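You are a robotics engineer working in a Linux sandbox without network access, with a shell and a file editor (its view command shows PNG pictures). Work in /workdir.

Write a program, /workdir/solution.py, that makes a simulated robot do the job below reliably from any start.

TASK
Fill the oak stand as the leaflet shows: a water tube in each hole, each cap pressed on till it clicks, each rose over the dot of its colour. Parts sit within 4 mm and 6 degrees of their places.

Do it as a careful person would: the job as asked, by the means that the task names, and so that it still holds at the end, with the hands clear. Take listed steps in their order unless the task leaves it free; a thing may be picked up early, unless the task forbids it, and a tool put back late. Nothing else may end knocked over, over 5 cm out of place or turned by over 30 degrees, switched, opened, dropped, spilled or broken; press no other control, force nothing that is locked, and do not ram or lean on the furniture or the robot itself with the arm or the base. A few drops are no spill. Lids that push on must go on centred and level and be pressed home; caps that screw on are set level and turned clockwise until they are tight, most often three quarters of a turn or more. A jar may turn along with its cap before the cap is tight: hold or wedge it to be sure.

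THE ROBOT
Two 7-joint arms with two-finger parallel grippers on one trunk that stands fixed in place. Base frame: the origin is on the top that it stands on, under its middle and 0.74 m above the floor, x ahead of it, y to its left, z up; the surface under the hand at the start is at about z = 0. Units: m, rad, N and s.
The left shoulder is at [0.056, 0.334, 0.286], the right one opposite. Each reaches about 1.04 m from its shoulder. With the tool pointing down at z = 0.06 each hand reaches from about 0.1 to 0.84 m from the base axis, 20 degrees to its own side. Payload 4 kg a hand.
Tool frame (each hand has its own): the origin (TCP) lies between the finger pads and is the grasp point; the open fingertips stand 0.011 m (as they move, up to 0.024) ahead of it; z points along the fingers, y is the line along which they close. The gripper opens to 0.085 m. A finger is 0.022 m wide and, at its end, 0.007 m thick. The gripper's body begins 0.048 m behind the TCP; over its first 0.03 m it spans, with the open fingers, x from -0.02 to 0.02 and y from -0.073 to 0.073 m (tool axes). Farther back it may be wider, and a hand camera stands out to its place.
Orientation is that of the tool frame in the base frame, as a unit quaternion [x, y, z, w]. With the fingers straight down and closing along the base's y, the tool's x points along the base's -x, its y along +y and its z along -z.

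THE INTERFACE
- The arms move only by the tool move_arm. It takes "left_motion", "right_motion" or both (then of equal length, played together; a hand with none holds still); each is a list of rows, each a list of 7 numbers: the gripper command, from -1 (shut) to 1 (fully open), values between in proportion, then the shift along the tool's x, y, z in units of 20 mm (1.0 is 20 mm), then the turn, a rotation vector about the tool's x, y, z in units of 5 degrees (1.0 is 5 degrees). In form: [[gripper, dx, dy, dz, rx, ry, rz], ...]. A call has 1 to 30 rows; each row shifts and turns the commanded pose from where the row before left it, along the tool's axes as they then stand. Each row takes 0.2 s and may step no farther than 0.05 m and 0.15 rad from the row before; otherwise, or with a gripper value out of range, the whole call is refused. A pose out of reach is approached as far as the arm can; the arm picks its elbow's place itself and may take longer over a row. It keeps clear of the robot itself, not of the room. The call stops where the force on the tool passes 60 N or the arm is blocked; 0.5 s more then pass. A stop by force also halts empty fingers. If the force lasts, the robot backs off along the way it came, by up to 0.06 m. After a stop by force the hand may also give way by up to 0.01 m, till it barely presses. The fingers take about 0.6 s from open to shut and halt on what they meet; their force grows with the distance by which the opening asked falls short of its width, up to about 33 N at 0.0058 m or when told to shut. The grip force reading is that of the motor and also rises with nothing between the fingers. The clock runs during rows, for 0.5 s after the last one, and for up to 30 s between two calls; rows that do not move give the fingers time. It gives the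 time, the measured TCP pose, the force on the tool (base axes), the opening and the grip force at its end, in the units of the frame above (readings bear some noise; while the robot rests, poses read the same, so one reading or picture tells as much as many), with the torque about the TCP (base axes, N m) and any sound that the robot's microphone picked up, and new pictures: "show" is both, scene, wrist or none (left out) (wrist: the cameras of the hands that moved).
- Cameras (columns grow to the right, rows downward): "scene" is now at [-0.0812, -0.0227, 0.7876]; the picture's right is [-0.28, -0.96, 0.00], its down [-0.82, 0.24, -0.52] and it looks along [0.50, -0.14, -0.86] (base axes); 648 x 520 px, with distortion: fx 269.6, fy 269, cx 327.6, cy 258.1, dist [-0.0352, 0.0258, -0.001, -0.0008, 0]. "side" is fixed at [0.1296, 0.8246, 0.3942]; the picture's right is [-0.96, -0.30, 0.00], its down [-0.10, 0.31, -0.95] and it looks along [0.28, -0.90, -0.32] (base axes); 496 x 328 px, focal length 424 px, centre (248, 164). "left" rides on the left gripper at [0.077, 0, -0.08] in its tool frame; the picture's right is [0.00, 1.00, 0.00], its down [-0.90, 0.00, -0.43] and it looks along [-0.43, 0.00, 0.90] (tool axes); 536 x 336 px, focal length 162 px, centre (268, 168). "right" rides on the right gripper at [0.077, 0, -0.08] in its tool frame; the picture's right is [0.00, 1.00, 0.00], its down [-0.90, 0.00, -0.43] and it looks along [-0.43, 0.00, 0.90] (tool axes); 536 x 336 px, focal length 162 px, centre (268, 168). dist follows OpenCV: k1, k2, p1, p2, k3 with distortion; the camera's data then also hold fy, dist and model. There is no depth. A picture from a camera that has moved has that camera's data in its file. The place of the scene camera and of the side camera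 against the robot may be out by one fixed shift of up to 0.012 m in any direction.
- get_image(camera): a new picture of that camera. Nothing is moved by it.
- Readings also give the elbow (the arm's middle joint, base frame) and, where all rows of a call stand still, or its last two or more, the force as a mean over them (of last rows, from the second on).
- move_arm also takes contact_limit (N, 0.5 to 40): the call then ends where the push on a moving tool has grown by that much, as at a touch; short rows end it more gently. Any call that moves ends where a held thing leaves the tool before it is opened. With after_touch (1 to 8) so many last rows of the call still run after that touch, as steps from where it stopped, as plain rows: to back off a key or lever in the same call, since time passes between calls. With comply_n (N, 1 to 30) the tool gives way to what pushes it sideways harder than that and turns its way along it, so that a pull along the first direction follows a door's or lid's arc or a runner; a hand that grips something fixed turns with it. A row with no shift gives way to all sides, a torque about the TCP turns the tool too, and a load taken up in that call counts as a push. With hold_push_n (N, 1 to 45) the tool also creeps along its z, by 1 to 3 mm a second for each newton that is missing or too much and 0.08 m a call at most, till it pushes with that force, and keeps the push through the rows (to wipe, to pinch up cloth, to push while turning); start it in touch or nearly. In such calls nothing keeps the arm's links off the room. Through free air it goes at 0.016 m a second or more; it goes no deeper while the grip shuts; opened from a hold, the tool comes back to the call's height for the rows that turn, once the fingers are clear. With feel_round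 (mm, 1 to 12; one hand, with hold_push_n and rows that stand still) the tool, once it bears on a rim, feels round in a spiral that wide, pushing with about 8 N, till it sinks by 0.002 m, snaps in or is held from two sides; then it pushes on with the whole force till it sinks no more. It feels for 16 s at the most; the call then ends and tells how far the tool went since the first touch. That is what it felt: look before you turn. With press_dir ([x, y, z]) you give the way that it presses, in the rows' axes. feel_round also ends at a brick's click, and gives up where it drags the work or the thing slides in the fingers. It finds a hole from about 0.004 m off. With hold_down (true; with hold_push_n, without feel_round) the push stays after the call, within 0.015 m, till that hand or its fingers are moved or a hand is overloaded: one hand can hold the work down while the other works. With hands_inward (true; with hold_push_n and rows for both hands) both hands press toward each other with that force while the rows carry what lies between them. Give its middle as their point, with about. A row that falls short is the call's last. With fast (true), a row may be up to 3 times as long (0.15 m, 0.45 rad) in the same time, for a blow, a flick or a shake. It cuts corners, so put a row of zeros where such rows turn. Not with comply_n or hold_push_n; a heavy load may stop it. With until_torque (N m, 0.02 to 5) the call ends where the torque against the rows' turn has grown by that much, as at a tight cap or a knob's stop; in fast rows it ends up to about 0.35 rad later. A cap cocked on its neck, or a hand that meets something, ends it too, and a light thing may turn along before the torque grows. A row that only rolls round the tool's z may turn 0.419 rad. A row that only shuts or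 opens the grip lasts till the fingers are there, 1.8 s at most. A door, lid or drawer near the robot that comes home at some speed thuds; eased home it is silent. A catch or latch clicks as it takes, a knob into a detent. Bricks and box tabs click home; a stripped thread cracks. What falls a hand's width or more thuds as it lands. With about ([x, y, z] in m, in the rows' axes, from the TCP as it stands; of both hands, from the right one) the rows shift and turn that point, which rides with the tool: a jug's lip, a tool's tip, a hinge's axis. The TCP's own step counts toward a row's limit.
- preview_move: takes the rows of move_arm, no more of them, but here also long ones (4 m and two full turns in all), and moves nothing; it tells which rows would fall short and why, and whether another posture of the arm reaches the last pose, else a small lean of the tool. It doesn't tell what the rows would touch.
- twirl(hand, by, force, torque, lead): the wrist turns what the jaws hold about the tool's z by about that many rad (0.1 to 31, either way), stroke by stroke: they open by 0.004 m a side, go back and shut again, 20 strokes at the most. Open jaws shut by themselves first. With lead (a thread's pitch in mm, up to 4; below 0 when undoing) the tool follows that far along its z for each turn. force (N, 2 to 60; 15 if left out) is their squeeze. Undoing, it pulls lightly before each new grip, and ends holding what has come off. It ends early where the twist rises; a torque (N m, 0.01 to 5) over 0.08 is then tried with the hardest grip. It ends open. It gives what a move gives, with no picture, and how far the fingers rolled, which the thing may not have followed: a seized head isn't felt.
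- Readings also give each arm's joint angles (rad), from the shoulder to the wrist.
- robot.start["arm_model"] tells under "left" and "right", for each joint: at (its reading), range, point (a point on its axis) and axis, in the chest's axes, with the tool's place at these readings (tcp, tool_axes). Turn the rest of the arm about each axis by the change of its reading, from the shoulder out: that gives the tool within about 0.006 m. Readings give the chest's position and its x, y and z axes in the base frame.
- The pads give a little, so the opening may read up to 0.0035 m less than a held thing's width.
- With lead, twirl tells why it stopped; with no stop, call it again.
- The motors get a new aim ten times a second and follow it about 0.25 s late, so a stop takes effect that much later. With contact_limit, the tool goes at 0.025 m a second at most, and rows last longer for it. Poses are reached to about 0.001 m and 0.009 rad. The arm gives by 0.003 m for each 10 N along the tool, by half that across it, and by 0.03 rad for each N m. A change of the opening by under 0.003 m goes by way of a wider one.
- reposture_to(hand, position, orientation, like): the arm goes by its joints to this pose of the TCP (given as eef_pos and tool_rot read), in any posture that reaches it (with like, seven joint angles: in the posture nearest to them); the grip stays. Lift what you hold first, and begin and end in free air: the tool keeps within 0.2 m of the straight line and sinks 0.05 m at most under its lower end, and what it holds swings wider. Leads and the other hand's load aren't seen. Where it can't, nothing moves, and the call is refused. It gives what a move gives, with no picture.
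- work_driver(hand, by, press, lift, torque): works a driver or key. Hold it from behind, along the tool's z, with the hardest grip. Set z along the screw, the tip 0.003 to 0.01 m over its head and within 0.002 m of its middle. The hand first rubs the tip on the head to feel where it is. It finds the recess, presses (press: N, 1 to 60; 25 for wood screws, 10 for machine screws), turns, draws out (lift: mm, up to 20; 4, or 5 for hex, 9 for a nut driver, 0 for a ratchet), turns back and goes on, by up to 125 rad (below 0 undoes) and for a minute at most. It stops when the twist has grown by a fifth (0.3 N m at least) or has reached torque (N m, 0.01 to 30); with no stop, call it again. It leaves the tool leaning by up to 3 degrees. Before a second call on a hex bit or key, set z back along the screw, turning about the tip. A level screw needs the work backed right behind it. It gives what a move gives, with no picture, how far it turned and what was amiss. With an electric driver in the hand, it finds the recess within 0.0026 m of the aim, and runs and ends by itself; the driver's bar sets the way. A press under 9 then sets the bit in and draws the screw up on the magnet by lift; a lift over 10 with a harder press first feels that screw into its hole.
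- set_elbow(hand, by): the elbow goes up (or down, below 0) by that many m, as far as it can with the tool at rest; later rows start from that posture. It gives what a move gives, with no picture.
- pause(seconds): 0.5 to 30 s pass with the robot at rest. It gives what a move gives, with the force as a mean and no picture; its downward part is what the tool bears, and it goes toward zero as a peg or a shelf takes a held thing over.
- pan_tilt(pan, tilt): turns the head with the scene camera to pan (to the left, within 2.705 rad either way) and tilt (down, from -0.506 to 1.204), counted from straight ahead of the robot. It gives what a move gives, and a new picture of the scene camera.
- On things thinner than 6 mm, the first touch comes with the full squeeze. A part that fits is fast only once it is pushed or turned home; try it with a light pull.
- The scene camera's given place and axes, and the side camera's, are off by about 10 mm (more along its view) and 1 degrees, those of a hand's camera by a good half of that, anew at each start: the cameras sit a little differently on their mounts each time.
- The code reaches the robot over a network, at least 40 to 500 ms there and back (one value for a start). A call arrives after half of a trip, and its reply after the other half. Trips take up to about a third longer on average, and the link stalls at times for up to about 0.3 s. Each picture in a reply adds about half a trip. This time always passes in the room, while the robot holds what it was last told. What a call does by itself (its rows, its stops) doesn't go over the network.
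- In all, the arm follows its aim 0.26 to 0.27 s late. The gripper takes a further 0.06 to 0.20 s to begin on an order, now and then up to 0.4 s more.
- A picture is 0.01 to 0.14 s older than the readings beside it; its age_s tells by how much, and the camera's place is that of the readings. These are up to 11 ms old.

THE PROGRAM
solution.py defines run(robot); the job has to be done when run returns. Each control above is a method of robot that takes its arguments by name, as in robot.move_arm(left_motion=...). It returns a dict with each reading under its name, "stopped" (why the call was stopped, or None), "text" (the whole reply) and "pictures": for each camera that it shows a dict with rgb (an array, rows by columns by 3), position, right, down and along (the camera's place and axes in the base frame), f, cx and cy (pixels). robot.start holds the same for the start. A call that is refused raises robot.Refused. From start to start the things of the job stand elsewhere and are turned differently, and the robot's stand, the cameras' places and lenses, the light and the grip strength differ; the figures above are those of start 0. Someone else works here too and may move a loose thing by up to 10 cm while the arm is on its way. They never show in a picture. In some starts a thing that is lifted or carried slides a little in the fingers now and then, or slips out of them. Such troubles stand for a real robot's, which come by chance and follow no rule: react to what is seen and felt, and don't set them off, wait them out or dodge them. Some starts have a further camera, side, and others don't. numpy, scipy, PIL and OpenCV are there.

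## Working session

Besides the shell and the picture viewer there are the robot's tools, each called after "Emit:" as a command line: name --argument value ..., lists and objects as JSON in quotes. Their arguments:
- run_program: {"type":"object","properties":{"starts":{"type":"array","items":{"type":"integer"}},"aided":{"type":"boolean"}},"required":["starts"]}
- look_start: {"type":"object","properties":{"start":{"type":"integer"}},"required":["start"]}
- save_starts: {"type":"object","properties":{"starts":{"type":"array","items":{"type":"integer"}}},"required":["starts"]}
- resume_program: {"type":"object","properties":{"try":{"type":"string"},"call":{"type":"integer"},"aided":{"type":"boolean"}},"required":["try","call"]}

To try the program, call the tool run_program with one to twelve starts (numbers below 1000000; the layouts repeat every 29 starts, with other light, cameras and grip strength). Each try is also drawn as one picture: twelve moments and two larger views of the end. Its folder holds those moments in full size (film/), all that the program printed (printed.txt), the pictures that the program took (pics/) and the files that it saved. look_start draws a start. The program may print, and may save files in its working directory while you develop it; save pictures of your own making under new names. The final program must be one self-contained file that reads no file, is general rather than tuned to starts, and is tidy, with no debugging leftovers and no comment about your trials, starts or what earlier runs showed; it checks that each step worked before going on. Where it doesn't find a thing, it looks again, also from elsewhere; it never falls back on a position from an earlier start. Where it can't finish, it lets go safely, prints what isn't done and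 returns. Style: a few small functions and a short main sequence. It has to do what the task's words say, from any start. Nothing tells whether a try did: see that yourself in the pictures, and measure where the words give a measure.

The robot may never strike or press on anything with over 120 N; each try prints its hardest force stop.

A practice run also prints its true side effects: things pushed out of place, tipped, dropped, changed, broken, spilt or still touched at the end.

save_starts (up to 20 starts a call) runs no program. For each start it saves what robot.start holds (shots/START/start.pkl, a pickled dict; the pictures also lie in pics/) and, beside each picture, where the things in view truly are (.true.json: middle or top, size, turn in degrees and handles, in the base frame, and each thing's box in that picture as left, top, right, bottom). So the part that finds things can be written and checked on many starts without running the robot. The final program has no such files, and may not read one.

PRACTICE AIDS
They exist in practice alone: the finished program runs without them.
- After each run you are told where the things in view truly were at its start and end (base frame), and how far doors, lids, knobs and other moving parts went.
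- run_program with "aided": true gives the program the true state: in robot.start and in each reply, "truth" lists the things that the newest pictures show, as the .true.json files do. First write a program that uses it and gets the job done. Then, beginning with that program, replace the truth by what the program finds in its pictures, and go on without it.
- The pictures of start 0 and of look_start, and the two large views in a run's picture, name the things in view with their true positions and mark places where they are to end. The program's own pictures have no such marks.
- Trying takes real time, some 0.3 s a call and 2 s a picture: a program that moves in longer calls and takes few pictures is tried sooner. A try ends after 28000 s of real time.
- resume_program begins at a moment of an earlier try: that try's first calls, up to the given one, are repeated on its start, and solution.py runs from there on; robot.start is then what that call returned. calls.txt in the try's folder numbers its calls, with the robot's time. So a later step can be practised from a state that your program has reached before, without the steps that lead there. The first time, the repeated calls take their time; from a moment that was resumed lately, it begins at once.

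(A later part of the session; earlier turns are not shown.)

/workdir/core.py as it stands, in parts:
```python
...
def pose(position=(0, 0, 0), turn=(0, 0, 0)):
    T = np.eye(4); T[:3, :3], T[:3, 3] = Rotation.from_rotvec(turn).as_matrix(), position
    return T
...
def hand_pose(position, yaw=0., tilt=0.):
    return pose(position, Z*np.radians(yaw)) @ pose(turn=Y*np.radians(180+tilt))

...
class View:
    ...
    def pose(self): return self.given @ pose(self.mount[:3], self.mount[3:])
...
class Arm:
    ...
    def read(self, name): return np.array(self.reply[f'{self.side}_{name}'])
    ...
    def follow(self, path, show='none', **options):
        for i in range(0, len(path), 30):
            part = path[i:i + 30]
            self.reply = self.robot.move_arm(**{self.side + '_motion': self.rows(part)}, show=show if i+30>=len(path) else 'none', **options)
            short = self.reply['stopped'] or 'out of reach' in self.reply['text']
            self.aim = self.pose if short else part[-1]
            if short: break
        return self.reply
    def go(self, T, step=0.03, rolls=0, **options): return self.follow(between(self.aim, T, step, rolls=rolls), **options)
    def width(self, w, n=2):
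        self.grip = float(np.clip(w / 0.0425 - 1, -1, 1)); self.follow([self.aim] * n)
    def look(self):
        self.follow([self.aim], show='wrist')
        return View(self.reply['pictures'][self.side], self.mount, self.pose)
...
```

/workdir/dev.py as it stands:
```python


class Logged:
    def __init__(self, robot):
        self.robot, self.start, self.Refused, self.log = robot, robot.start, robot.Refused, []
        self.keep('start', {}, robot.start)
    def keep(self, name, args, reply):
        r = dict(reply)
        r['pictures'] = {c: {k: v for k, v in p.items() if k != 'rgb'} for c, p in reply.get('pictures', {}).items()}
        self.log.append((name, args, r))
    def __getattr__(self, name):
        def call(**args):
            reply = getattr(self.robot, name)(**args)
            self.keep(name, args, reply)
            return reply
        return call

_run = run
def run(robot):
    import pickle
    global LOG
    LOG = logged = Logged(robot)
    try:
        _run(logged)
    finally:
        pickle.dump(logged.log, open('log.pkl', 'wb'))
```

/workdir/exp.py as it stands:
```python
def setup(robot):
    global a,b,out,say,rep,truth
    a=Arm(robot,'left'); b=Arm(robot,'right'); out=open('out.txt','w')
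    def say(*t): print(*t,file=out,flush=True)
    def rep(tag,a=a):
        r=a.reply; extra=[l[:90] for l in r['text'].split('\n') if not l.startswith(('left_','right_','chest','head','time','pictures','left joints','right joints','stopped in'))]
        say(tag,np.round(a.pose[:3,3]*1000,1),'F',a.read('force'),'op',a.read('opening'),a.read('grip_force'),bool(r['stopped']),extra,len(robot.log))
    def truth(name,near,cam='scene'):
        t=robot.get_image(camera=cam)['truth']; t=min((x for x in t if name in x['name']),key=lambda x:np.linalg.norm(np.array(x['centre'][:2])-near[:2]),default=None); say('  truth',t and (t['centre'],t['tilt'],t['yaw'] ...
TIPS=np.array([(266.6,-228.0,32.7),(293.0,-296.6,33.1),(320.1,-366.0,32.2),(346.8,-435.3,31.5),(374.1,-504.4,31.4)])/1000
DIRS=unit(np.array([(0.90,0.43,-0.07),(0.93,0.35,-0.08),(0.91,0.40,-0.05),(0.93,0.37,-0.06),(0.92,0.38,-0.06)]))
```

View /workdir/v/a.png

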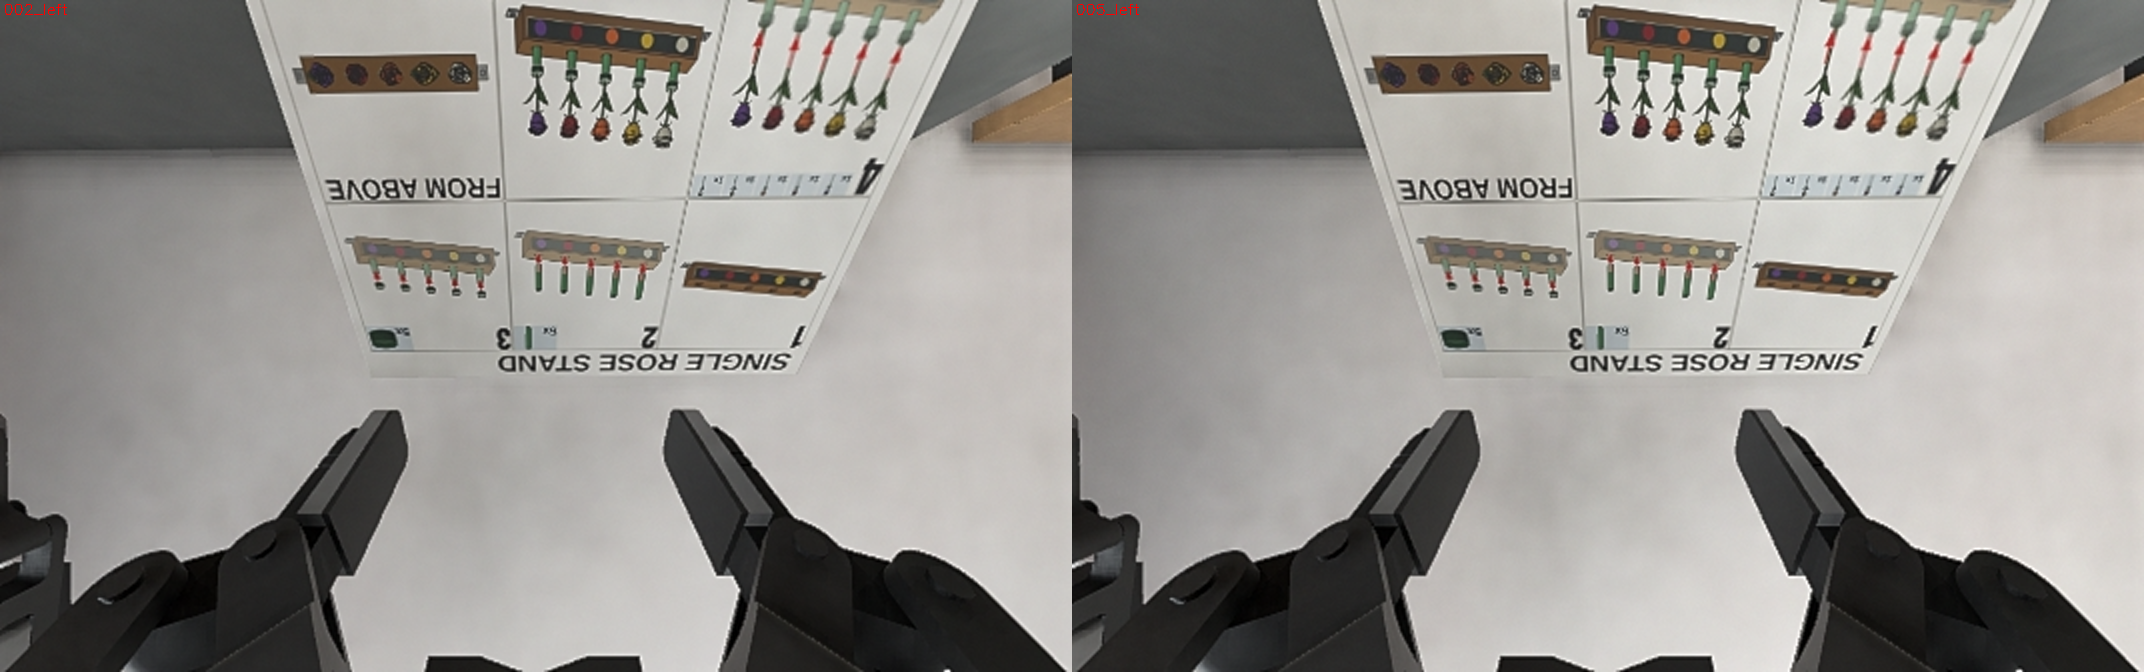

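View /workdir/v/b.png

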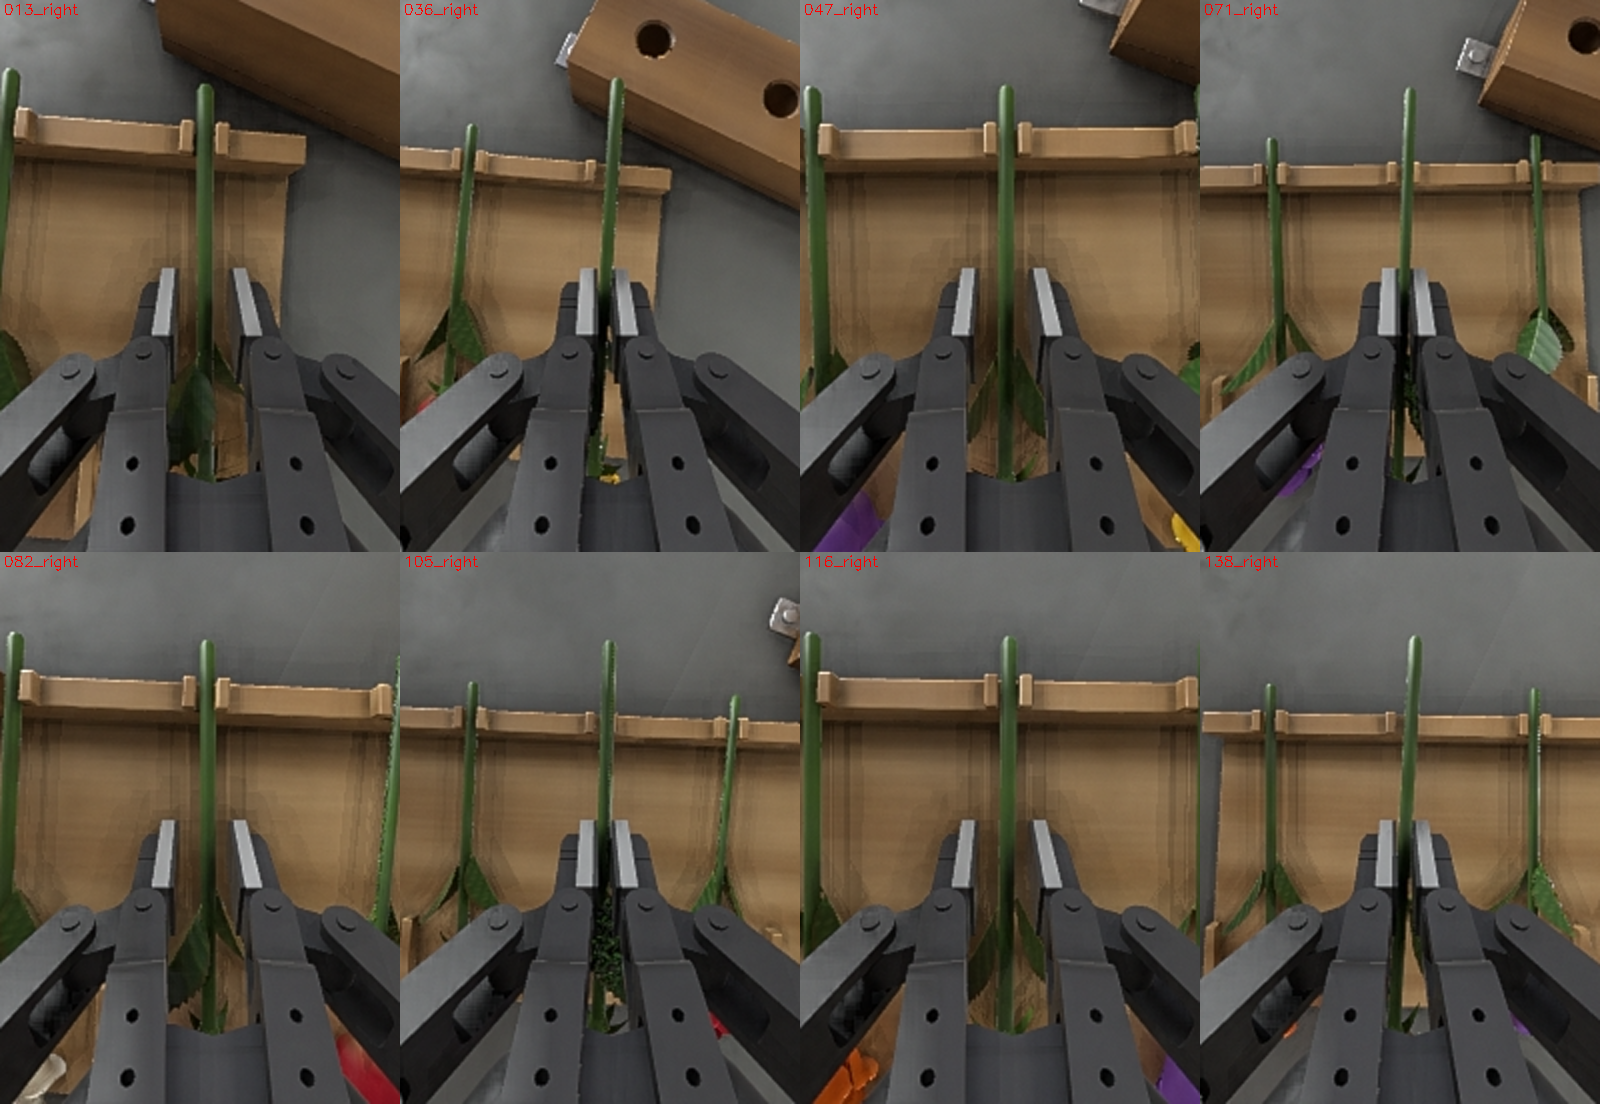

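```bash
cd /workdir && cat > body.py <<'EOF'
def run(robot):
    setup(robot)
    def cyc(w0,w,n):
        res=[]
        for i in range(n):
            b.width(w0,1); b.width(w,1); o=b.read('opening'),b.read('grip_force'); b.width(w,1)
            res.append(f"{o[0]*1000:.1f}/{o[1]:.0f}"+("" if abs(o[1]-b.read('grip_force'))<2 else f">{b.read('opening')*1000:.1f}/{b.read('grip_force'):.0f}"))
        say(w0,w,*res)
    say('air')
    for w in (0.001,0.003,0.004,0.0043,0.005,0.0055,0.007):
        for w0 in (0.011,0.02): cyc(w0,w,6)
    plans=[[(w0,w,8) for w in (0.003,0.004,0.0043,0.0046,0.0049,0.0052) for w0 in (0.009,0.013,0.02)],[(0.009,0.0055,20)],[(0.009,0.0052,20)],[(0.009,0.0049,20)],[(0.009,0.0046,20)]]
    for tip,d,plan in zip(TIPS,DIRS,plans):
        yaw=np.degrees(np.arctan2(d[1],d[0]))
        g=tip+d*0.065
        b.width(0.02)
        H=lambda p: hand_pose(p,yaw,30)@pose(-Z*0.008)
        b.go(H(g+Z*0.08)); b.go(H(g),0.01); b.follow([b.aim]); rep('down',b)
        for p in plan: cyc(*p)
        b.look(); b.width(0.02,3);b.go(H(g+Z*0.08))
EOF
cat core.py exp.py body.py dev.py > solution.py
```

```text
(no output)
```

Emit:
run_program --starts '[0]' --aided true

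```text
start 0: the program ran to its end; ended at 1238 s after 959 calls; force stops 0; side effects: tube rose0 broken; tube rose1 broken; picture: runs/012_start0/film.png
truly, at the start (base frame, m): water tube middle [0.23, 0.304, 0.045], turned -92.0 degrees; single rose middle [0.435, -0.399, 0.027], turned -69.0 degrees; water tube middle [0.228, 0.248, 0.045], turned -92.0 degrees; single rose middle [0.353, -0.188, 0.026], turned -62.0 degrees; water tube middle [0.225, 0.193, 0.045], turned -92.0 degrees; single rose middle [0.462, -0.468, 0.027], turned -67.0 degrees; water tube middle [0.285, 0.274, 0.045], turned -92.0 degrees; single rose middle [0.382, -0.262, 0.027], turned -70.0 degrees; water tube middle [0.282, 0.218, 0.045], turned -92.0 degrees; single rose middle [0.408, -0.33, 0.029], turned -65.0 degrees; pierced cap middle [0.165, 0.078, 0.007], turned 11.0 degrees; pierced cap middle [0.438, 0.048, 0.007], turned 144.0 degrees; pierced cap middle [0.354, 0.212, 0.007], turned 131.0 degrees; pierced cap middle [0.152, 0.278, 0.007], turned 107.0 degrees; pierced cap middle [0.268, -0.052, 0.007], turned 12.0 degrees; stem rest middle [0.415, -0.328, 0.018], turned -69.0 degrees
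truly, at the end (base frame, m): water tube middle [0.23, 0.304, 0.045], turned -92.0 degrees; single rose middle [0.436, -0.4, 0.027], turned -68.0 degrees; water tube middle [0.228, 0.248, 0.045], turned -92.0 degrees; single rose middle [0.353, -0.188, 0.026], turned -61.0 degrees; water tube middle [0.225, 0.193, 0.045], turned -92.0 degrees; single rose middle [0.461, -0.47, 0.027], turned -67.0 degrees; water tube middle [0.285, 0.274, 0.045], turned -92.0 degrees; single rose middle [0.383, -0.262, 0.027], turned -70.0 degrees; water tube middle [0.282, 0.218, 0.045], turned -92.0 degrees; single rose middle [0.409, -0.33, 0.029], turned -65.0 degrees; pierced cap middle [0.165, 0.078, 0.007], turned 11.0 degrees; pierced cap middle [0.438, 0.048, 0.007], turned 144.0 degrees; pierced cap middle [0.354, 0.212, 0.007], turned 131.0 degrees; pierced cap middle [0.152, 0.278, 0.007], turned 107.0 degrees; pierced cap middle [0.268, -0.052, 0.007], turned 12.0 degrees; stem rest middle [0.415, -0.328, 0.018], turned -69.0 degrees
```

```bash
cd /workdir && cat runs/012_start0/out.txt
```

```text
air
0.011 0.001 0.3/24 0.0/26 0.0/27 0.0/27 0.0/26 0.0/26
0.02 0.001 0.0/26 0.1/27 0.0/27 0.1/26 0.1/27 0.0/26
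0.011 0.003 2.0/0 2.0/0 1.8/0 1.9/0 2.5/0 2.7/0
0.02 0.003 3.0/0 2.9/0 3.2/0 4.0/0 3.1/0 2.2/0
0.011 0.004 3.3/0 4.6/0 4.8/0 3.3/0 3.0/0 4.8/0
0.02 0.004 3.4/0 3.2/0 4.7/0 3.4/0 3.0/0 5.1/0
0.011 0.0043 3.6/0 5.3/0 4.1/0 4.7/0 4.9/0 4.1/0
0.02 0.0043 3.8/0 4.5/0 4.3/0 5.1/0 4.3/0 5.4/0
0.011 0.005 4.5/0 5.1/0 4.4/0 4.7/0 5.6/0 5.2/0
0.02 0.005 3.9/0 4.5/0 4.6/0 5.9/0 5.6/0 5.7/0
0.011 0.0055 5.2/0 6.5/0 4.3/0 5.2/0 4.2/0 5.1/0
0.02 0.0055 6.0/0 6.5/0 4.8/0 5.6/0 5.4/0 4.5/0
0.011 0.007 7.7/0 6.7/0 8.0/0 8.2/0 7.1/0 6.3/0
0.02 0.007 7.4/0 6.6/0 6.5/0 7.8/0 7.0/0 6.3/0
down [ 328.6 -198.    34.9] F [-0.4 -0.6 -0.1] op 0.0204 0.0 False [] 257
0.009 0.003 4.5/30 3.6/28 3.6/28 3.6/28 3.6/28 3.8/28 3.8/28 3.6/28
0.013 0.003 3.5/28 3.7/28 3.8/27 3.6/27 3.8/28 3.7/28 3.7/28 3.4/27
0.02 0.003 3.7/28 3.6/28 3.7/28 3.4/28 3.5/28 3.7/28 3.4/28 3.7/27
0.009 0.004 3.4/28 3.4/6 3.5/6 3.9/6 3.6/28 3.5/6 3.8/6 3.3/5
0.013 0.004 3.5/28 3.5/27 3.6/28 3.4/28 3.7/28 3.7/27 3.8/28 3.4/28
0.02 0.004 3.4/27 3.7/28 3.7/28 3.5/28 3.8/28 3.6/28 3.6/28 3.6/28
0.009 0.0043 3.4/3 3.5/3 3.8/3 3.7/3 3.5/3 3.8/4 3.7/3 3.8/3
0.013 0.0043 3.6/3 3.6/3 3.6/3 3.4/3 3.8/3 3.5/3 3.6/3 3.7/3
0.02 0.0043 3.9/4 3.3/3 3.5/3 3.4/3 3.7/3 3.6/3 3.5/3 3.9/3
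0.009 0.0046 3.7/3 3.6/3 3.4/3 3.7/4 3.4/4 3.8/3 3.4/3 3.8/3
0.013 0.0046 3.3/3 3.4/3 3.5/3 3.7/3 3.5/3 3.8/3 3.6/3 3.3/3
0.02 0.0046 3.7/3 3.5/3 3.3/4 3.4/3 3.7/3 3.6/4 3.4/3 3.5/3
0.009 0.0049 5.3/0 4.5/0 5.1/0 5.8/0 4.3/0 4.2/0 5.3/0 6.0/0
0.013 0.0049 5.5/0 5.6/0 4.9/0 3.6/3 3.7/4 3.7/3 3.5/3 3.5/3
0.02 0.0049 3.7/3 3.7/3 3.1/3 3.7/3 3.6/3 3.6/3 3.6/3 3.8/3
0.009 0.0052 4.3/0 5.4/0 5.3/0 5.6/0 4.6/0 5.3/0 5.2/0 4.5/0
0.013 0.0052 5.0/0 5.0/0 4.7/0 5.5/0 5.7/0 5.0/0 4.4/0 4.8/0
0.02 0.0052 5.2/0 4.8/0 5.7/0 5.7/0 5.2/0 4.1/0 4.4/0 5.0/0
down [ 356.4 -272.3   35.1] F [ 0.5  0.7 -0.7] op 0.0201 0.1 False [] 696
0.009 0.0055 6.1/0 5.5/3 6.3/0 6.3/0 5.9/0 6.1/0 5.8/4 6.1/0 6.4/0 5.5/1 5.8/0 5.7/3 6.2/0 5.5/1 5.7/2 6.4/0 5.6/2 5.5/3 6.0/0 6.3/0
down [ 382.1 -337.5   36.7] F [0.9 0.7 0.2] op 0.0203 0.1 False [] 763
0.009 0.0052 5.5/0 6.0/0 5.9/0 5.6/1 5.2/4 5.8/1 5.8/2 5.2/4 5.4/3 6.0/0 5.3/4 5.4/3 5.8/2 5.8/0 5.9/0 5.7/3 5.8/0 5.8/3 6.1/0 5.8/3
down [ 410.2 -410.1   34.7] F [ 0.3 -0.4 -0.1] op 0.02 0.0 False [] 830
0.009 0.0049 5.7/4 5.4/5 5.5/4 5.9/5 5.6/5 4.7/29 4.5/0 5.1/0 4.9/0 5.2/0 4.1/2 4.2/3 4.5/4 4.5/3 4.3/3 5.0/0 5.6/0 4.5/3 5.2/0 5.0/0
down [ 436.6 -478.4   34.6] F [ 0.4  0.7 -0.1] op 0.02 0.1 False [] 897
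0.009 0.0046 5.3/4 5.0/5 5.2/5 5.2/5 5.2/5 5.4/5 5.1/5 5.4/5 5.1/5 5.1/5 5.4/5 5.0/5 5.1/5 5.5/5 5.3/5 5.4/5 5.1/5 5.0/5 5.2/5 5.2/5
```

```bash
cd /workdir && cat > body.py <<'EOF'
def run(robot):
    setup(robot)
    def cyc(w0,w,n):
        res=[]
        for i in range(n):
            b.reply=robot.move_arm(right_motion=[[w0/0.0425-1,0,0,0,0,0,0],[w/0.0425-1,0,0,0,0,0,0]],show='none')
            res.append(f"{b.read('opening')*1000:.1f}/{b.read('grip_force'):.0f}")
        say(w0,w,*res)
    roses=sorted([t for t in robot.start['truth'] if 'rose' in t['name']],key=lambda t:-t['centre'][1])
    b.go(hand_pose([0.4,-0.3,0.2],0,30))
    for t,w in zip(roses,(0.0050,0.0051,0.0052,0.0053,0.0054)):
        yaw=t['yaw']+90; d=np.array([np.cos(np.radians(yaw)),np.sin(np.radians(yaw)),0])
        g=np.array(t['centre'])-d*0.025; g[2]=0.0275
        b.width(0.02)
        H=lambda p: hand_pose(p,yaw,30)@pose(-Z*0.008)
        b.go(H(g+Z*0.08)); b.go(H(g),0.01,contact_limit=5); b.follow([b.aim]); rep('down',b)
        if np.linalg.norm((b.pose-H(g))[:3,3])<0.003: cyc(0.0095,w,36)
        b.width(0.02,3);b.go(H(g+Z*0.08))
EOF
cat core.py exp.py body.py dev.py > solution.py
```

```text
(no output)
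```

Emit:
run_program --starts '[101,102,103,104]' --aided true

```text
start 101: the program ran to its end; ended at 361 s after 211 calls; force stops 0; side effects: tube rose1 broken; picture: runs/013_start101/film.png
truly, at the start (base frame, m): water tube middle [0.311, 0.277, 0.045], turned -71.0 degrees; single rose middle [0.36, -0.487, 0.027], turned -100.0 degrees; water tube middle [0.329, 0.224, 0.045], turned -71.0 degrees; single rose middle [0.401, -0.264, 0.026], turned -94.0 degrees; water tube middle [0.347, 0.171, 0.045], turned -71.0 degrees; single rose middle [0.346, -0.56, 0.027], turned -99.0 degrees; water tube middle [0.373, 0.268, 0.045], turned -71.0 degrees; single rose middle [0.387, -0.343, 0.027], turned -102.0 degrees; water tube middle [0.391, 0.215, 0.045], turned -71.0 degrees; single rose middle [0.374, -0.414, 0.029], turned -97.0 degrees; pierced cap middle [0.428, -0.171, 0.007], turned 28.0 degrees; pierced cap middle [0.213, 0.083, 0.007], turned -96.0 degrees; pierced cap middle [0.648, -0.241, 0.007], turned -126.0 degrees; pierced cap middle [0.268, 0.115, 0.007], turned -109.0 degrees; pierced cap middle [0.334, -0.11, 0.007], turned -149.0 degrees; stem rest middle [0.38, -0.416, 0.018], turned -101.0 degrees
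truly, at the end (base frame, m): water tube middle [0.311, 0.277, 0.045], turned -71.0 degrees; single rose middle [0.36, -0.487, 0.027], turned -100.0 degrees; water tube middle [0.329, 0.224, 0.045], turned -71.0 degrees; single rose middle [0.401, -0.265, 0.026], turned -92.0 degrees; water tube middle [0.347, 0.171, 0.045], turned -71.0 degrees; single rose middle [0.346, -0.562, 0.027], turned -98.0 degrees; water tube middle [0.373, 0.268, 0.045], turned -71.0 degrees; single rose middle [0.386, -0.344, 0.027], turned -103.0 degrees; water tube middle [0.391, 0.215, 0.045], turned -71.0 degrees; single rose middle [0.374, -0.417, 0.029], turned -96.0 degrees; pierced cap middle [0.428, -0.171, 0.007], turned 28.0 degrees; pierced cap middle [0.213, 0.083, 0.007], turned -96.0 degrees; pierced cap middle [0.648, -0.241, 0.007], turned -126.0 degrees; pierced cap middle [0.268, 0.115, 0.007], turned -109.0 degrees; pierced cap middle [0.334, -0.11, 0.007], turned -149.0 degrees; stem rest middle [0.38, -0.417, 0.018], turned -100.0 degrees

start 102: the program ran to its end; ended at 402 s after 211 calls; force stops 0; side effects: tube rose1 broken; tube rose3 broken; picture: runs/013_start102/film.png
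truly, at the start (base frame, m): water tube middle [0.341, 0.429, 0.045], turned -94.0 degrees; single rose middle [0.47, -0.284, 0.027], turned -100.0 degrees; water tube middle [0.337, 0.373, 0.045], turned -94.0 degrees; single rose middle [0.509, -0.061, 0.026], turned -93.0 degrees; water tube middle [0.333, 0.317, 0.045], turned -94.0 degrees; single rose middle [0.457, -0.357, 0.027], turned -99.0 degrees; water tube middle [0.395, 0.397, 0.045], turned -94.0 degrees; single rose middle [0.496, -0.14, 0.027], turned -101.0 degrees; water tube middle [0.391, 0.342, 0.045], turned -94.0 degrees; single rose middle [0.483, -0.211, 0.029], turned -97.0 degrees; pierced cap middle [0.201, 0.353, 0.007], turned 159.0 degrees; pierced cap middle [0.485, 0.029, 0.007], turned 47.0 degrees; pierced cap middle [0.428, 0.254, 0.007], turned -1.0 degrees; pierced cap middle [0.339, 0.087, 0.011], turned -17.0 degrees; pierced cap middle [0.139, 0.325, 0.007], turned 48.0 degrees; leaflet middle [0.588, 0.29, 0.133], turned -84.0 degrees
truly, at the end (base frame, m): water tube middle [0.341, 0.429, 0.045], turned -94.0 degrees; single rose middle [0.472, -0.284, 0.027], turned -100.0 degrees; water tube middle [0.337, 0.373, 0.045], turned -94.0 degrees; single rose middle [0.509, -0.061, 0.026], turned -92.0 degrees; water tube middle [0.333, 0.317, 0.045], turned -94.0 degrees; single rose middle [0.457, -0.358, 0.027], turned -98.0 degrees; water tube middle [0.395, 0.397, 0.045], turned -94.0 degrees; single rose middle [0.497, -0.138, 0.027], turned -101.0 degrees; water tube middle [0.391, 0.342, 0.045], turned -94.0 degrees; single rose middle [0.484, -0.213, 0.029], turned -96.0 degrees; pierced cap middle [0.201, 0.353, 0.007], turned 159.0 degrees; pierced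 cap middle [0.485, 0.029, 0.007], turned 47.0 degrees; pierced cap middle [0.428, 0.254, 0.007], turned -1.0 degrees; pierced cap middle [0.339, 0.087, 0.011], turned -17.0 degrees; pierced cap middle [0.139, 0.325, 0.007], turned 48.0 degrees; stem rest middle [0.491, -0.213, 0.018], turned -100.0 degrees

start 103: the program ran to its end; ended at 355 s after 211 calls; force stops 0; side effects: tube rose1 broken; tube rose4 broken; picture: runs/013_start103/film.png
truly, at the start (base frame, m): water tube middle [0.253, 0.251, 0.045], turned -91.0 degrees; single rose middle [0.377, -0.426, 0.027], turned -84.0 degrees; water tube middle [0.253, 0.195, 0.045], turned -91.0 degrees; single rose middle [0.352, -0.201, 0.026], turned -77.0 degrees; water tube middle [0.252, 0.139, 0.045], turned -91.0 degrees; single rose middle [0.385, -0.5, 0.027], turned -82.0 degrees; water tube middle [0.309, 0.223, 0.045], turned -91.0 degrees; single rose middle [0.361, -0.281, 0.027], turned -85.0 degrees; water tube middle [0.309, 0.167, 0.045], turned -91.0 degrees; single rose middle [0.369, -0.353, 0.029], turned -80.0 degrees; pierced cap middle [0.17, -0.144, 0.007], turned -22.0 degrees; pierced cap middle [0.407, 0.162, 0.007], turned 75.0 degrees; pierced cap middle [0.514, -0.339, 0.007], turned -104.0 degrees; pierced cap middle [0.16, 0.173, 0.007], turned -41.0 degrees; pierced cap middle [0.344, -0.081, 0.011], turned -68.0 degrees; stem rest middle [0.376, -0.352, 0.018], turned -84.0 degrees
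truly, at the end (base frame, m): water tube middle [0.253, 0.251, 0.045], turned -91.0 degrees; single rose middle [0.377, -0.426, 0.027], turned -84.0 degrees; water tube middle [0.253, 0.195, 0.045], turned -91.0 degrees; single rose middle [0.352, -0.201, 0.026], turned -75.0 degrees; water tube middle [0.252, 0.139, 0.045], turned -91.0 degrees; single rose middle [0.384, -0.502, 0.027], turned -82.0 degrees; water tube middle [0.309, 0.223, 0.045], turned -91.0 degrees; single rose middle [0.361, -0.28, 0.027], turned -85.0 degrees; water tube middle [0.309, 0.167, 0.045], turned -91.0 degrees; single rose middle [0.369, -0.353, 0.029], turned -79.0 degrees; pierced cap middle [0.17, -0.144, 0.007], turned -22.0 degrees; pierced cap middle [0.407, 0.162, 0.007], turned 75.0 degrees; pierced cap middle [0.514, -0.339, 0.007], turned -104.0 degrees; pierced cap middle [0.16, 0.173, 0.007], turned -41.0 degrees; pierced cap middle [0.344, -0.081, 0.011], turned -68.0 degrees; stem rest middle [0.376, -0.353, 0.018], turned -84.0 degrees

start 104: the program ran to its end; ended at 280 s after 175 calls; force stops 0; side effects: tube rose0 broken; tube rose1 broken; tube rose4 broken; picture: runs/013_start104/film.png
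truly, at the start (base frame, m): water tube middle [0.21, 0.315, 0.045], turned -105.0 degrees; single rose middle [0.426, -0.488, 0.027], turned -88.0 degrees; water tube middle [0.195, 0.261, 0.045], turned -105.0 degrees; single rose middle [0.42, -0.262, 0.026], turned -82.0 degrees; water tube middle [0.181, 0.207, 0.045], turned -105.0 degrees; single rose middle [0.428, -0.563, 0.027], turned -87.0 degrees; water tube middle [0.257, 0.273, 0.045], turned -105.0 degrees; single rose middle [0.422, -0.342, 0.027], turned -90.0 degrees; water tube middle [0.242, 0.219, 0.045], turned -105.0 degrees; single rose middle [0.424, -0.414, 0.029], turned -85.0 degrees; pierced cap middle [0.332, -0.186, 0.007], turned 167.0 degrees; pierced cap middle [0.334, 0.346, 0.007], turned 14.0 degrees; pierced cap middle [0.142, 0.072, 0.007], turned 107.0 degrees; pierced cap middle [0.56, -0.324, 0.007], turned 175.0 degrees; pierced cap middle [0.455, -0.167, 0.007], turned -3.0 degrees; stem rest middle [0.431, -0.415, 0.018], turned -89.0 degrees
truly, at the end (base frame, m): water tube middle [0.21, 0.315, 0.045], turned -105.0 degrees; single rose middle [0.428, -0.489, 0.027], turned -88.0 degrees; water tube middle [0.195, 0.261, 0.045], turned -105.0 degrees; single rose middle [0.417, -0.264, 0.026], turned -80.0 degrees; water tube middle [0.181, 0.207, 0.045], turned -105.0 degrees; single rose middle [0.429, -0.564, 0.027], turned -87.0 degrees; water tube middle [0.257, 0.273, 0.045], turned -105.0 degrees; single rose middle [0.423, -0.344, 0.027], turned -90.0 degrees; water tube middle [0.242, 0.219, 0.045], turned -105.0 degrees; single rose middle [0.425, -0.417, 0.029], turned -84.0 degrees; pierced cap middle [0.332, -0.186, 0.007], turned 167.0 degrees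; pierced cap middle [0.334, 0.346, 0.007], turned 14.0 degrees; pierced cap middle [0.142, 0.072, 0.007], turned 107.0 degrees; pierced cap middle [0.56, -0.324, 0.007], turned 175.0 degrees; pierced cap middle [0.455, -0.167, 0.007], turned -3.0 degrees; stem rest middle [0.432, -0.416, 0.018], turned -88.0 degrees
```

```bash
cd /workdir; for r in runs/013_*; do echo $r; cat $r/out.txt | cut -c1-300; done
```

```text
runs/013_start101
down [ 379.3 -262.4   34.3] F [-1.3 -0.1 -1. ] op 0.0207 0.1 False [] 6
0.0095 0.005 5.8/6 4.6/32 10.1/0 6.1/0 6.1/0 4.5/4 6.0/0 4.6/3 6.0/0 6.0/0 5.6/0 5.6/0 5.3/0 5.4/0 5.4/0 5.4/0 5.4/0 4.6/4 5.3/0 5.0/0 4.4/2 6.1/0 4.0/4 6.1/0 5.3/0 5.3/0 4.4/4 6.2/0 6.2/0 6.2/0 5.5/0 5.5/0 5.2/0 5.2/0 4.4/0 4.0/4
down [ 366.4 -339.3   33.9] F [0.3 0.  0.6] op 0.02 0.1 False [] 48
0.0095 0.0051 5.6/3 5.6/4 6.1/0 6.1/0 5.5/5 5.5/2 5.8/0 5.8/0 5.8/0 5.4/3 5.4/1 5.9/0 5.9/0 5.9/0 5.6/0 5.6/0 5.9/0 5.9/0 5.9/0 5.4/2 6.1/0 6.1/0 5.6/0 6.0/0 6.0/0 5.3/4 6.0/0 6.0/0 5.4/5 5.9/0 5.9/0 5.1/4 5.6/2 5.2/5 5.6/2 6.1/0
down [ 353.3 -411.8   34.3] F [ 0.1 -0.4 -0.2] op 0.0199 0.0 False [] 90
0.0095 0.0052 5.7/3 6.4/1 6.2/2 6.2/0 5.7/4 6.2/0 5.4/2 5.4/2 6.2/0 5.0/4 6.0/0 6.0/0 6.0/0 6.0/0 5.2/4 6.2/0 6.2/0 5.8/1 6.1/0 5.6/2 5.3/4 5.9/0 5.2/3 5.6/2 6.2/0 6.2/0 5.4/4 6.3/0 6.3/0 6.3/0 6.3/0 5.1/3 6.0/0 6.0/0 6.0/0 5.7/1
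down [ 339.  -483.3   33.2] F [-0.8 -0.6  0. ] op 0.02 0.1 False [] 132
0.0095 0.0053 6.1/0 5.7/4 6.0/1 6.0/0 5.8/4 6.1/0 6.1/0 5.5/5 6.0/0 5.8/2 5.8/0 5.8/0 5.2/1 5.6/0 5.4/4 5.8/0 5.8/0 5.8/4 6.1/0 6.1/0 6.1/0 5.4/4 5.4/1 6.1/0 5.5/3 6.0/0 6.0/0 6.0/0 6.0/0 5.8/0 6.2/0 6.2/0 6.2/0 5.7/1 5.7/4 6.0/0
down [ 324.7 -557.4   32.2] F [0.1 0.9 0.2] op 0.0201 0.0 False [] 174
0.0095 0.0054 6.0/0 5.8/3 5.8/2 6.6/0 6.0/0 6.2/0 5.6/3 5.7/0 5.7/0 5.7/0 5.4/4 5.3/2 6.2/0 6.2/0 6.2/0 6.2/0 6.5/0 5.9/3 5.9/2 6.2/0 6.2/0 6.2/0 6.5/0 5.4/4 5.9/0 5.9/0 5.9/0 5.6/2 5.9/0 5.9/0 5.9/0 5.9/0 6.3/0 5.2/3 6.0/0 6.0/0
runs/013_start102
down [488.3 -60.   34.4] F [ 0.6 -0.9 -0.3] op 0.0197 0.1 False [] 6
0.0095 0.005 6.9/4 10.9/0 6.1/0 5.7/2 6.1/1 6.1/0 5.2/18 5.5/1 6.1/0 5.3/0 6.0/0 5.5/0 5.5/2 5.9/0 5.6/1 6.2/0 6.2/0 5.6/2 5.6/2 5.9/0 4.9/2 4.9/3 6.0/0 6.0/0 5.7/0 5.7/1 5.7/1 5.7/1 5.7/1 5.9/0 5.7/0 5.7/0 5.7/0 5.3/3 5.3/2 5.9/0
down [ 475.7 -135.8   34.4] F [-0.2 -0.2  0.9] op 0.0201 0.3 False [] 48
0.0095 0.0051 5.0/18 10.3/0 10.3/0 5.3/2 5.3/1 6.1/0 6.1/0 5.1/2 5.9/0 5.6/0 5.6/0 5.6/0 5.6/0 5.6/0 5.6/1 5.6/0 5.6/0 5.6/0 6.2/0 5.4/0 5.4/0 5.4/0 4.9/2 6.2/0 5.7/2 5.5/2 5.9/0 5.5/0 5.5/0 5.1/2 6.2/0 5.2/0 5.8/0 6.4/0 5.3/0 5.0/1
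down [ 462.3 -207.7   34. ] F [0.5 0.  1.8] op 0.0199 0.0 False [] 90
0.0095 0.0052 5.7/1 5.7/0 5.7/0 5.7/0 5.6/0 5.6/0 5.6/2 5.8/0 5.8/0 5.8/0 5.6/1 5.6/2 6.1/0 5.5/0 5.5/0 6.0/0 5.7/0 5.7/2 5.8/0 5.4/0 5.4/1 5.4/2 10.0/0 6.0/0 6.0/0 6.0/0 6.0/0 5.6/1 5.6/2 6.2/0 5.5/1 6.2/0 6.2/0 6.2/0 5.6/0 5.6/2
down [ 448.8 -279.9   33.3] F [-1.2  0.  -0.6] op 0.0201 0.1 False [] 132
0.0095 0.0053 6.2/1 5.7/2 5.7/2 6.1/0 6.1/0 6.2/0 5.4/3 5.9/0 5.9/0 5.9/0 5.3/2 6.2/0 5.9/0 5.9/1 5.8/0 5.8/0 5.8/0 5.2/2 5.9/0 5.9/0 5.9/0 5.9/0 5.7/0 5.7/0 6.1/0 6.1/0 5.5/0 5.5/0 5.5/0 5.1/18 5.1/2 6.1/0 6.1/0 5.2/2 6.0/0 5.7/0
down [ 435.8 -352.6   33.3] F [-1.3  0.7 -0.5] op 0.02 0.0 False [] 174
0.0095 0.0054 5.4/0 5.4/0 6.0/0 5.5/1 6.0/0 5.6/0 5.6/1 5.9/0 5.9/0 5.3/0 5.3/1 5.3/2 5.8/0 5.8/0 5.5/1 5.8/0 5.5/0 5.5/1 6.5/0 6.5/0 6.5/0 5.5/0 5.9/0 6.4/0 5.3/1 5.3/0 5.3/0 5.3/0 6.1/0 5.6/0 5.6/0 5.6/1 5.6/0 5.9/0 5.9/0 5.9/0
runs/013_start103
down [ 332.  -206.    33.8] F [0.4 0.7 0.3] op 0.0199 0.1 False [] 6
0.0095 0.005 6.2/4 4.4/34 4.1/3 6.1/0 4.3/3 5.8/0 5.8/0 4.8/0 5.5/0 5.1/0 5.1/0 5.7/0 5.2/0 3.8/1 3.8/4 3.8/4 5.3/0 5.4/0 4.1/3 4.1/3 4.9/0 4.9/0 6.1/0 3.9/2 5.5/0 5.5/0 5.1/0 3.8/4 5.3/0 4.1/3 5.6/0 4.7/0 4.7/0 5.2/0 3.9/3 5.0/0
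down [ 339.5 -282.4   34.2] F [-0.9  0.2 -0.5] op 0.0202 0.1 False [] 48
0.0095 0.0051 5.9/4 5.9/5 6.2/0 6.2/0 6.2/0 5.5/2 5.1/4 5.1/5 5.5/3 5.8/0 5.3/5 5.6/4 5.8/0 5.5/0 5.8/0 5.6/2 6.2/0 5.5/5 5.8/0 5.8/5 6.0/0 5.5/0 6.1/0 5.7/0 6.1/0 5.6/0 6.2/0 5.6/0 6.0/0 5.8/1 5.8/0 5.7/0 5.7/1 6.1/0 4.8/5 4.8/4
down [ 348.  -356.4   33.6] F [-0.5 -0.5  0.3] op 0.0199 0.0 False [] 90
0.0095 0.0052 4.1/34 5.5/0 5.1/0 5.6/0 5.2/0 5.2/0 4.0/1 5.8/0 4.6/0 5.7/0 5.4/0 3.7/3 5.8/0 4.5/0 4.5/0 5.8/0 5.2/0 4.1/0 4.1/0 5.7/0 4.9/0 6.1/0 5.4/0 5.4/0 4.4/0 4.4/0 4.9/0 4.4/0 3.5/4 6.2/0 4.6/0 5.7/0 5.7/0 4.6/0 5.9/0 3.9/0
down [ 355.6 -428.1   33.8] F [ 1.2 -0.3  0. ] op 0.02 0.1 False [] 132
0.0095 0.0053 5.4/4 5.4/5 5.9/0 5.5/5 5.5/3 5.5/2 5.8/0 5.5/0 5.5/5 5.8/1 5.2/2 5.2/2 5.2/3 5.2/2 5.2/0 5.7/0 5.6/0 6.0/0 5.7/0 5.7/1 6.0/0 5.4/0 5.4/3 5.4/2 6.0/0 6.0/0 6.0/0 5.7/0 5.7/0 6.1/0 5.6/0 5.6/4 6.2/0 5.4/0 5.4/4 5.8/0
down [ 363.3 -503.3   33.8] F [-1.  -0.3  0.2] op 0.02 0.0 False [] 174
0.0095 0.0054 5.9/2 5.9/2 5.9/1 6.5/0 5.7/4 5.7/0 5.7/0 5.7/1 5.8/0 5.8/0 5.8/4 5.8/0 5.8/0 5.8/0 5.4/2 5.4/0 6.2/0 5.0/4 5.8/0 5.4/3 5.4/2 5.9/0 5.9/0 5.6/4 6.0/0 5.8/1 5.9/0 5.7/0 5.7/0 5.7/0 5.7/1 5.9/0 5.9/0 5.9/0 6.4/0 5.3/3
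runs/013_start104
down [ 398.  -263.4   34.3] F [0.1 1.  0.4] op 0.0204 0.0 False [] 6
0.0095 0.005 5.6/28 5.6/1 5.2/4 5.2/1 5.2/2 5.2/5 5.2/4 5.2/4 5.2/4 5.8/0 5.3/4 5.3/5 5.3/3 5.3/4 5.3/4 5.3/4 6.3/0 5.1/3 5.1/4 5.1/0 6.2/0 5.3/4 5.3/5 5.3/4 6.1/0 5.2/4 5.2/4 5.2/2 5.2/4 5.2/4 5.2/2 5.2/3 5.2/2 5.6/0 5.7/0 5.7/0
down [ 399.9 -342.8   33.7] F [-0.2 -0.1  0.2] op 0.0192 0.1 False [] 48
0.0095 0.0051 5.8/1 6.2/0 5.5/1 5.5/4 5.9/0 5.7/4 5.9/0 5.3/3 6.0/0 5.7/3 5.7/1 5.7/3 5.2/4 5.8/1 6.2/0 5.7/4 6.0/0 5.1/4 6.0/0 5.5/4 5.9/0 5.6/4 6.1/0 5.7/4 5.7/2 6.1/0 6.0/4 5.0/4 6.1/0 5.4/1 5.7/0 5.7/0 5.7/4 5.7/0 5.3/4 6.1/0
down [ 401.7 -416.7   33.1] F [-0.6  0.1  0.5] op 0.0202 0.1 False [] 90
0.0095 0.0052 6.0/2 4.8/26 6.2/0 5.2/0 5.6/0 4.5/2 5.9/0 5.3/0 5.3/0 5.6/0 5.6/0 5.6/0 5.0/0 4.3/2 6.1/0 6.1/0 4.5/2 5.9/0 5.9/0 4.6/3 5.8/0 5.0/0 5.7/0 4.3/2 5.9/0 5.9/0 5.4/0 5.3/0 5.3/0 4.4/2 6.1/0 4.3/2 5.8/0 4.4/3 4.4/3 4.4/3
down [ 404.6 -489.2   32.9] F [ 0.4  0.1 -0.2] op 0.0201 0.2 False [] 132
0.0095 0.0053 4.6/25 6.1/0 4.3/2 5.0/0 5.0/0 5.9/0 5.1/0 4.2/2 6.1/0 5.4/0 5.4/0 5.8/0 5.7/0 5.7/0 5.2/0 6.1/0 6.1/0 4.6/2 6.3/0 5.3/0 5.6/0 5.6/0 5.9/0 5.9/0 5.9/0 5.9/0 4.4/2 6.0/0 4.3/3 6.1/0 6.1/0 6.1/0 5.0/0 5.0/0 5.6/0 4.7/0
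down [ 406.3 -565.2   31.6] F [ 0.4 -0.6 -1. ] op 0.0195 0.1 False [] 174
```

```bash
cd /workdir && cat > body.py <<'EOF'
def run(robot):
    setup(robot)
    def st(h): return f"{h.read('opening')*1000:.1f}/{h.read('grip_force'):.1f}"
    def cyc(h,w0,w,n):
        res=[]
        for i in range(n):
            h.width(w0,1); o=h.read('opening'); t=h.reply['time']; h.width(w,1); res.append(f"({o*1000:.0f}){st(h)}[{h.reply['time']-t:.1f}]")
        say(w0,w,*res)
    def seq(h,ws):
        res=[]
        for w in ws:
            t=h.reply['time']; h.width(w/1000,1); res.append(f"{w}:{st(h)}[{h.reply['time']-t:.1f}]")
        say(*res)
    t=(0.225,0.193)
    a.width(0.03); a.go(hand_pose([*t,0.17])); a.go(hand_pose([*t,0.08]),0.015)
    for w in (0.0175,0.017,0.0165,0.016,0.015,0.014,0.012,0.010,0.0045): cyc(a,0.023,w,5)
    seq(a,(25,16.5,16,15.5,15,14,13,14,15,16,16.5,17,25))
    a.go(hand_pose([*t,0.17]),0.015)
    for k,(tip,d,s) in enumerate(zip(TIPS,DIRS,(0.065,0.065,0.065,0.105,0.12))):
        yaw=np.degrees(np.arctan2(d[1],d[0]))
        g=tip+d*s
        b.width(0.02 if k<3 else 0.05)
        H=lambda p: hand_pose(p,yaw,30 if k<3 else 0)@pose(-Z*0.008)
        b.go(H(g+Z*0.08)); b.go(H(g),0.01,contact_limit=3); b.follow([b.aim]); rep('down',b)
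        if k==0: seq(b,(7,11,6.5,11,6.2,11,6,11,6,11,6,11,5.8,11,5.8,11,5.5,5.3,5,4.7,4.4,4,3.5,3,4,4.5,5))
        if k==1: seq(b,(7,11,6.2,11,6.1,11,6.1,11,6.1,11,6.1,11,6.1,11,6.1,11,6.1,11,6.1,6.0,6.1,6.0,6.1,6.0,6.1,6.0,6.1,6.0,6.1,6.0))
        if k==2: seq(b,(7,6.5,6,5.5,5.4,5.5,5.4,5.5,5.4,5.5,5.4,5.5,5.4,5.5,5.4,5.5,5.4,5.5,5.4))
        if k>2: seq(b,(40,35,30,25,20,16,12,11,10,9,8,7))
        b.look(); b.width(0.02 if k<3 else 0.05,3);b.go(H(g+Z*0.08))
EOF
cat core.py exp.py body.py dev.py > solution.py
```

```text
(no output)
```

Emit:
run_program --starts '[0]' --aided true

```text
start 0: the program ran to its end; ended at 294 s after 242 calls; force stops 0; side effects: tube rose0 broken; tube rose1 broken; tube rose2 broken; picture: runs/014_start0/film.png
truly, at the start (base frame, m): water tube middle [0.23, 0.304, 0.045], turned -92.0 degrees; single rose middle [0.435, -0.399, 0.027], turned -69.0 degrees; water tube middle [0.228, 0.248, 0.045], turned -92.0 degrees; single rose middle [0.353, -0.188, 0.026], turned -62.0 degrees; water tube middle [0.225, 0.193, 0.045], turned -92.0 degrees; single rose middle [0.462, -0.468, 0.027], turned -67.0 degrees; water tube middle [0.285, 0.274, 0.045], turned -92.0 degrees; single rose middle [0.382, -0.262, 0.027], turned -70.0 degrees; water tube middle [0.282, 0.218, 0.045], turned -92.0 degrees; single rose middle [0.408, -0.33, 0.029], turned -65.0 degrees; pierced cap middle [0.165, 0.078, 0.007], turned 11.0 degrees; pierced cap middle [0.438, 0.048, 0.007], turned 144.0 degrees; pierced cap middle [0.354, 0.212, 0.007], turned 131.0 degrees; pierced cap middle [0.152, 0.278, 0.007], turned 107.0 degrees; pierced cap middle [0.268, -0.052, 0.007], turned 12.0 degrees; stem rest middle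 [0.415, -0.328, 0.018], turned -69.0 degrees
truly, at the end (base frame, m): water tube middle [0.23, 0.304, 0.045], turned -92.0 degrees; single rose middle [0.436, -0.402, 0.027], turned -69.0 degrees; water tube middle [0.228, 0.248, 0.045], turned -92.0 degrees; single rose middle [0.352, -0.189, 0.026], turned -61.0 degrees; water tube middle [0.226, 0.193, 0.045], turned -93.0 degrees; single rose middle [0.463, -0.474, 0.027], turned -66.0 degrees; water tube middle [0.285, 0.274, 0.045], turned -92.0 degrees; single rose middle [0.382, -0.264, 0.027], turned -70.0 degrees; water tube middle [0.282, 0.218, 0.045], turned -92.0 degrees; single rose middle [0.408, -0.331, 0.029], turned -65.0 degrees; pierced cap middle [0.165, 0.078, 0.007], turned 11.0 degrees; pierced cap middle [0.438, 0.048, 0.007], turned 144.0 degrees; pierced cap middle [0.354, 0.212, 0.007], turned 131.0 degrees; pierced cap middle [0.152, 0.278, 0.007], turned 107.0 degrees; pierced cap middle [0.268, -0.052, 0.007], turned 12.0 degrees; tube block middle [0.256, 0.247, 0.015], turned -92.0 degrees
```

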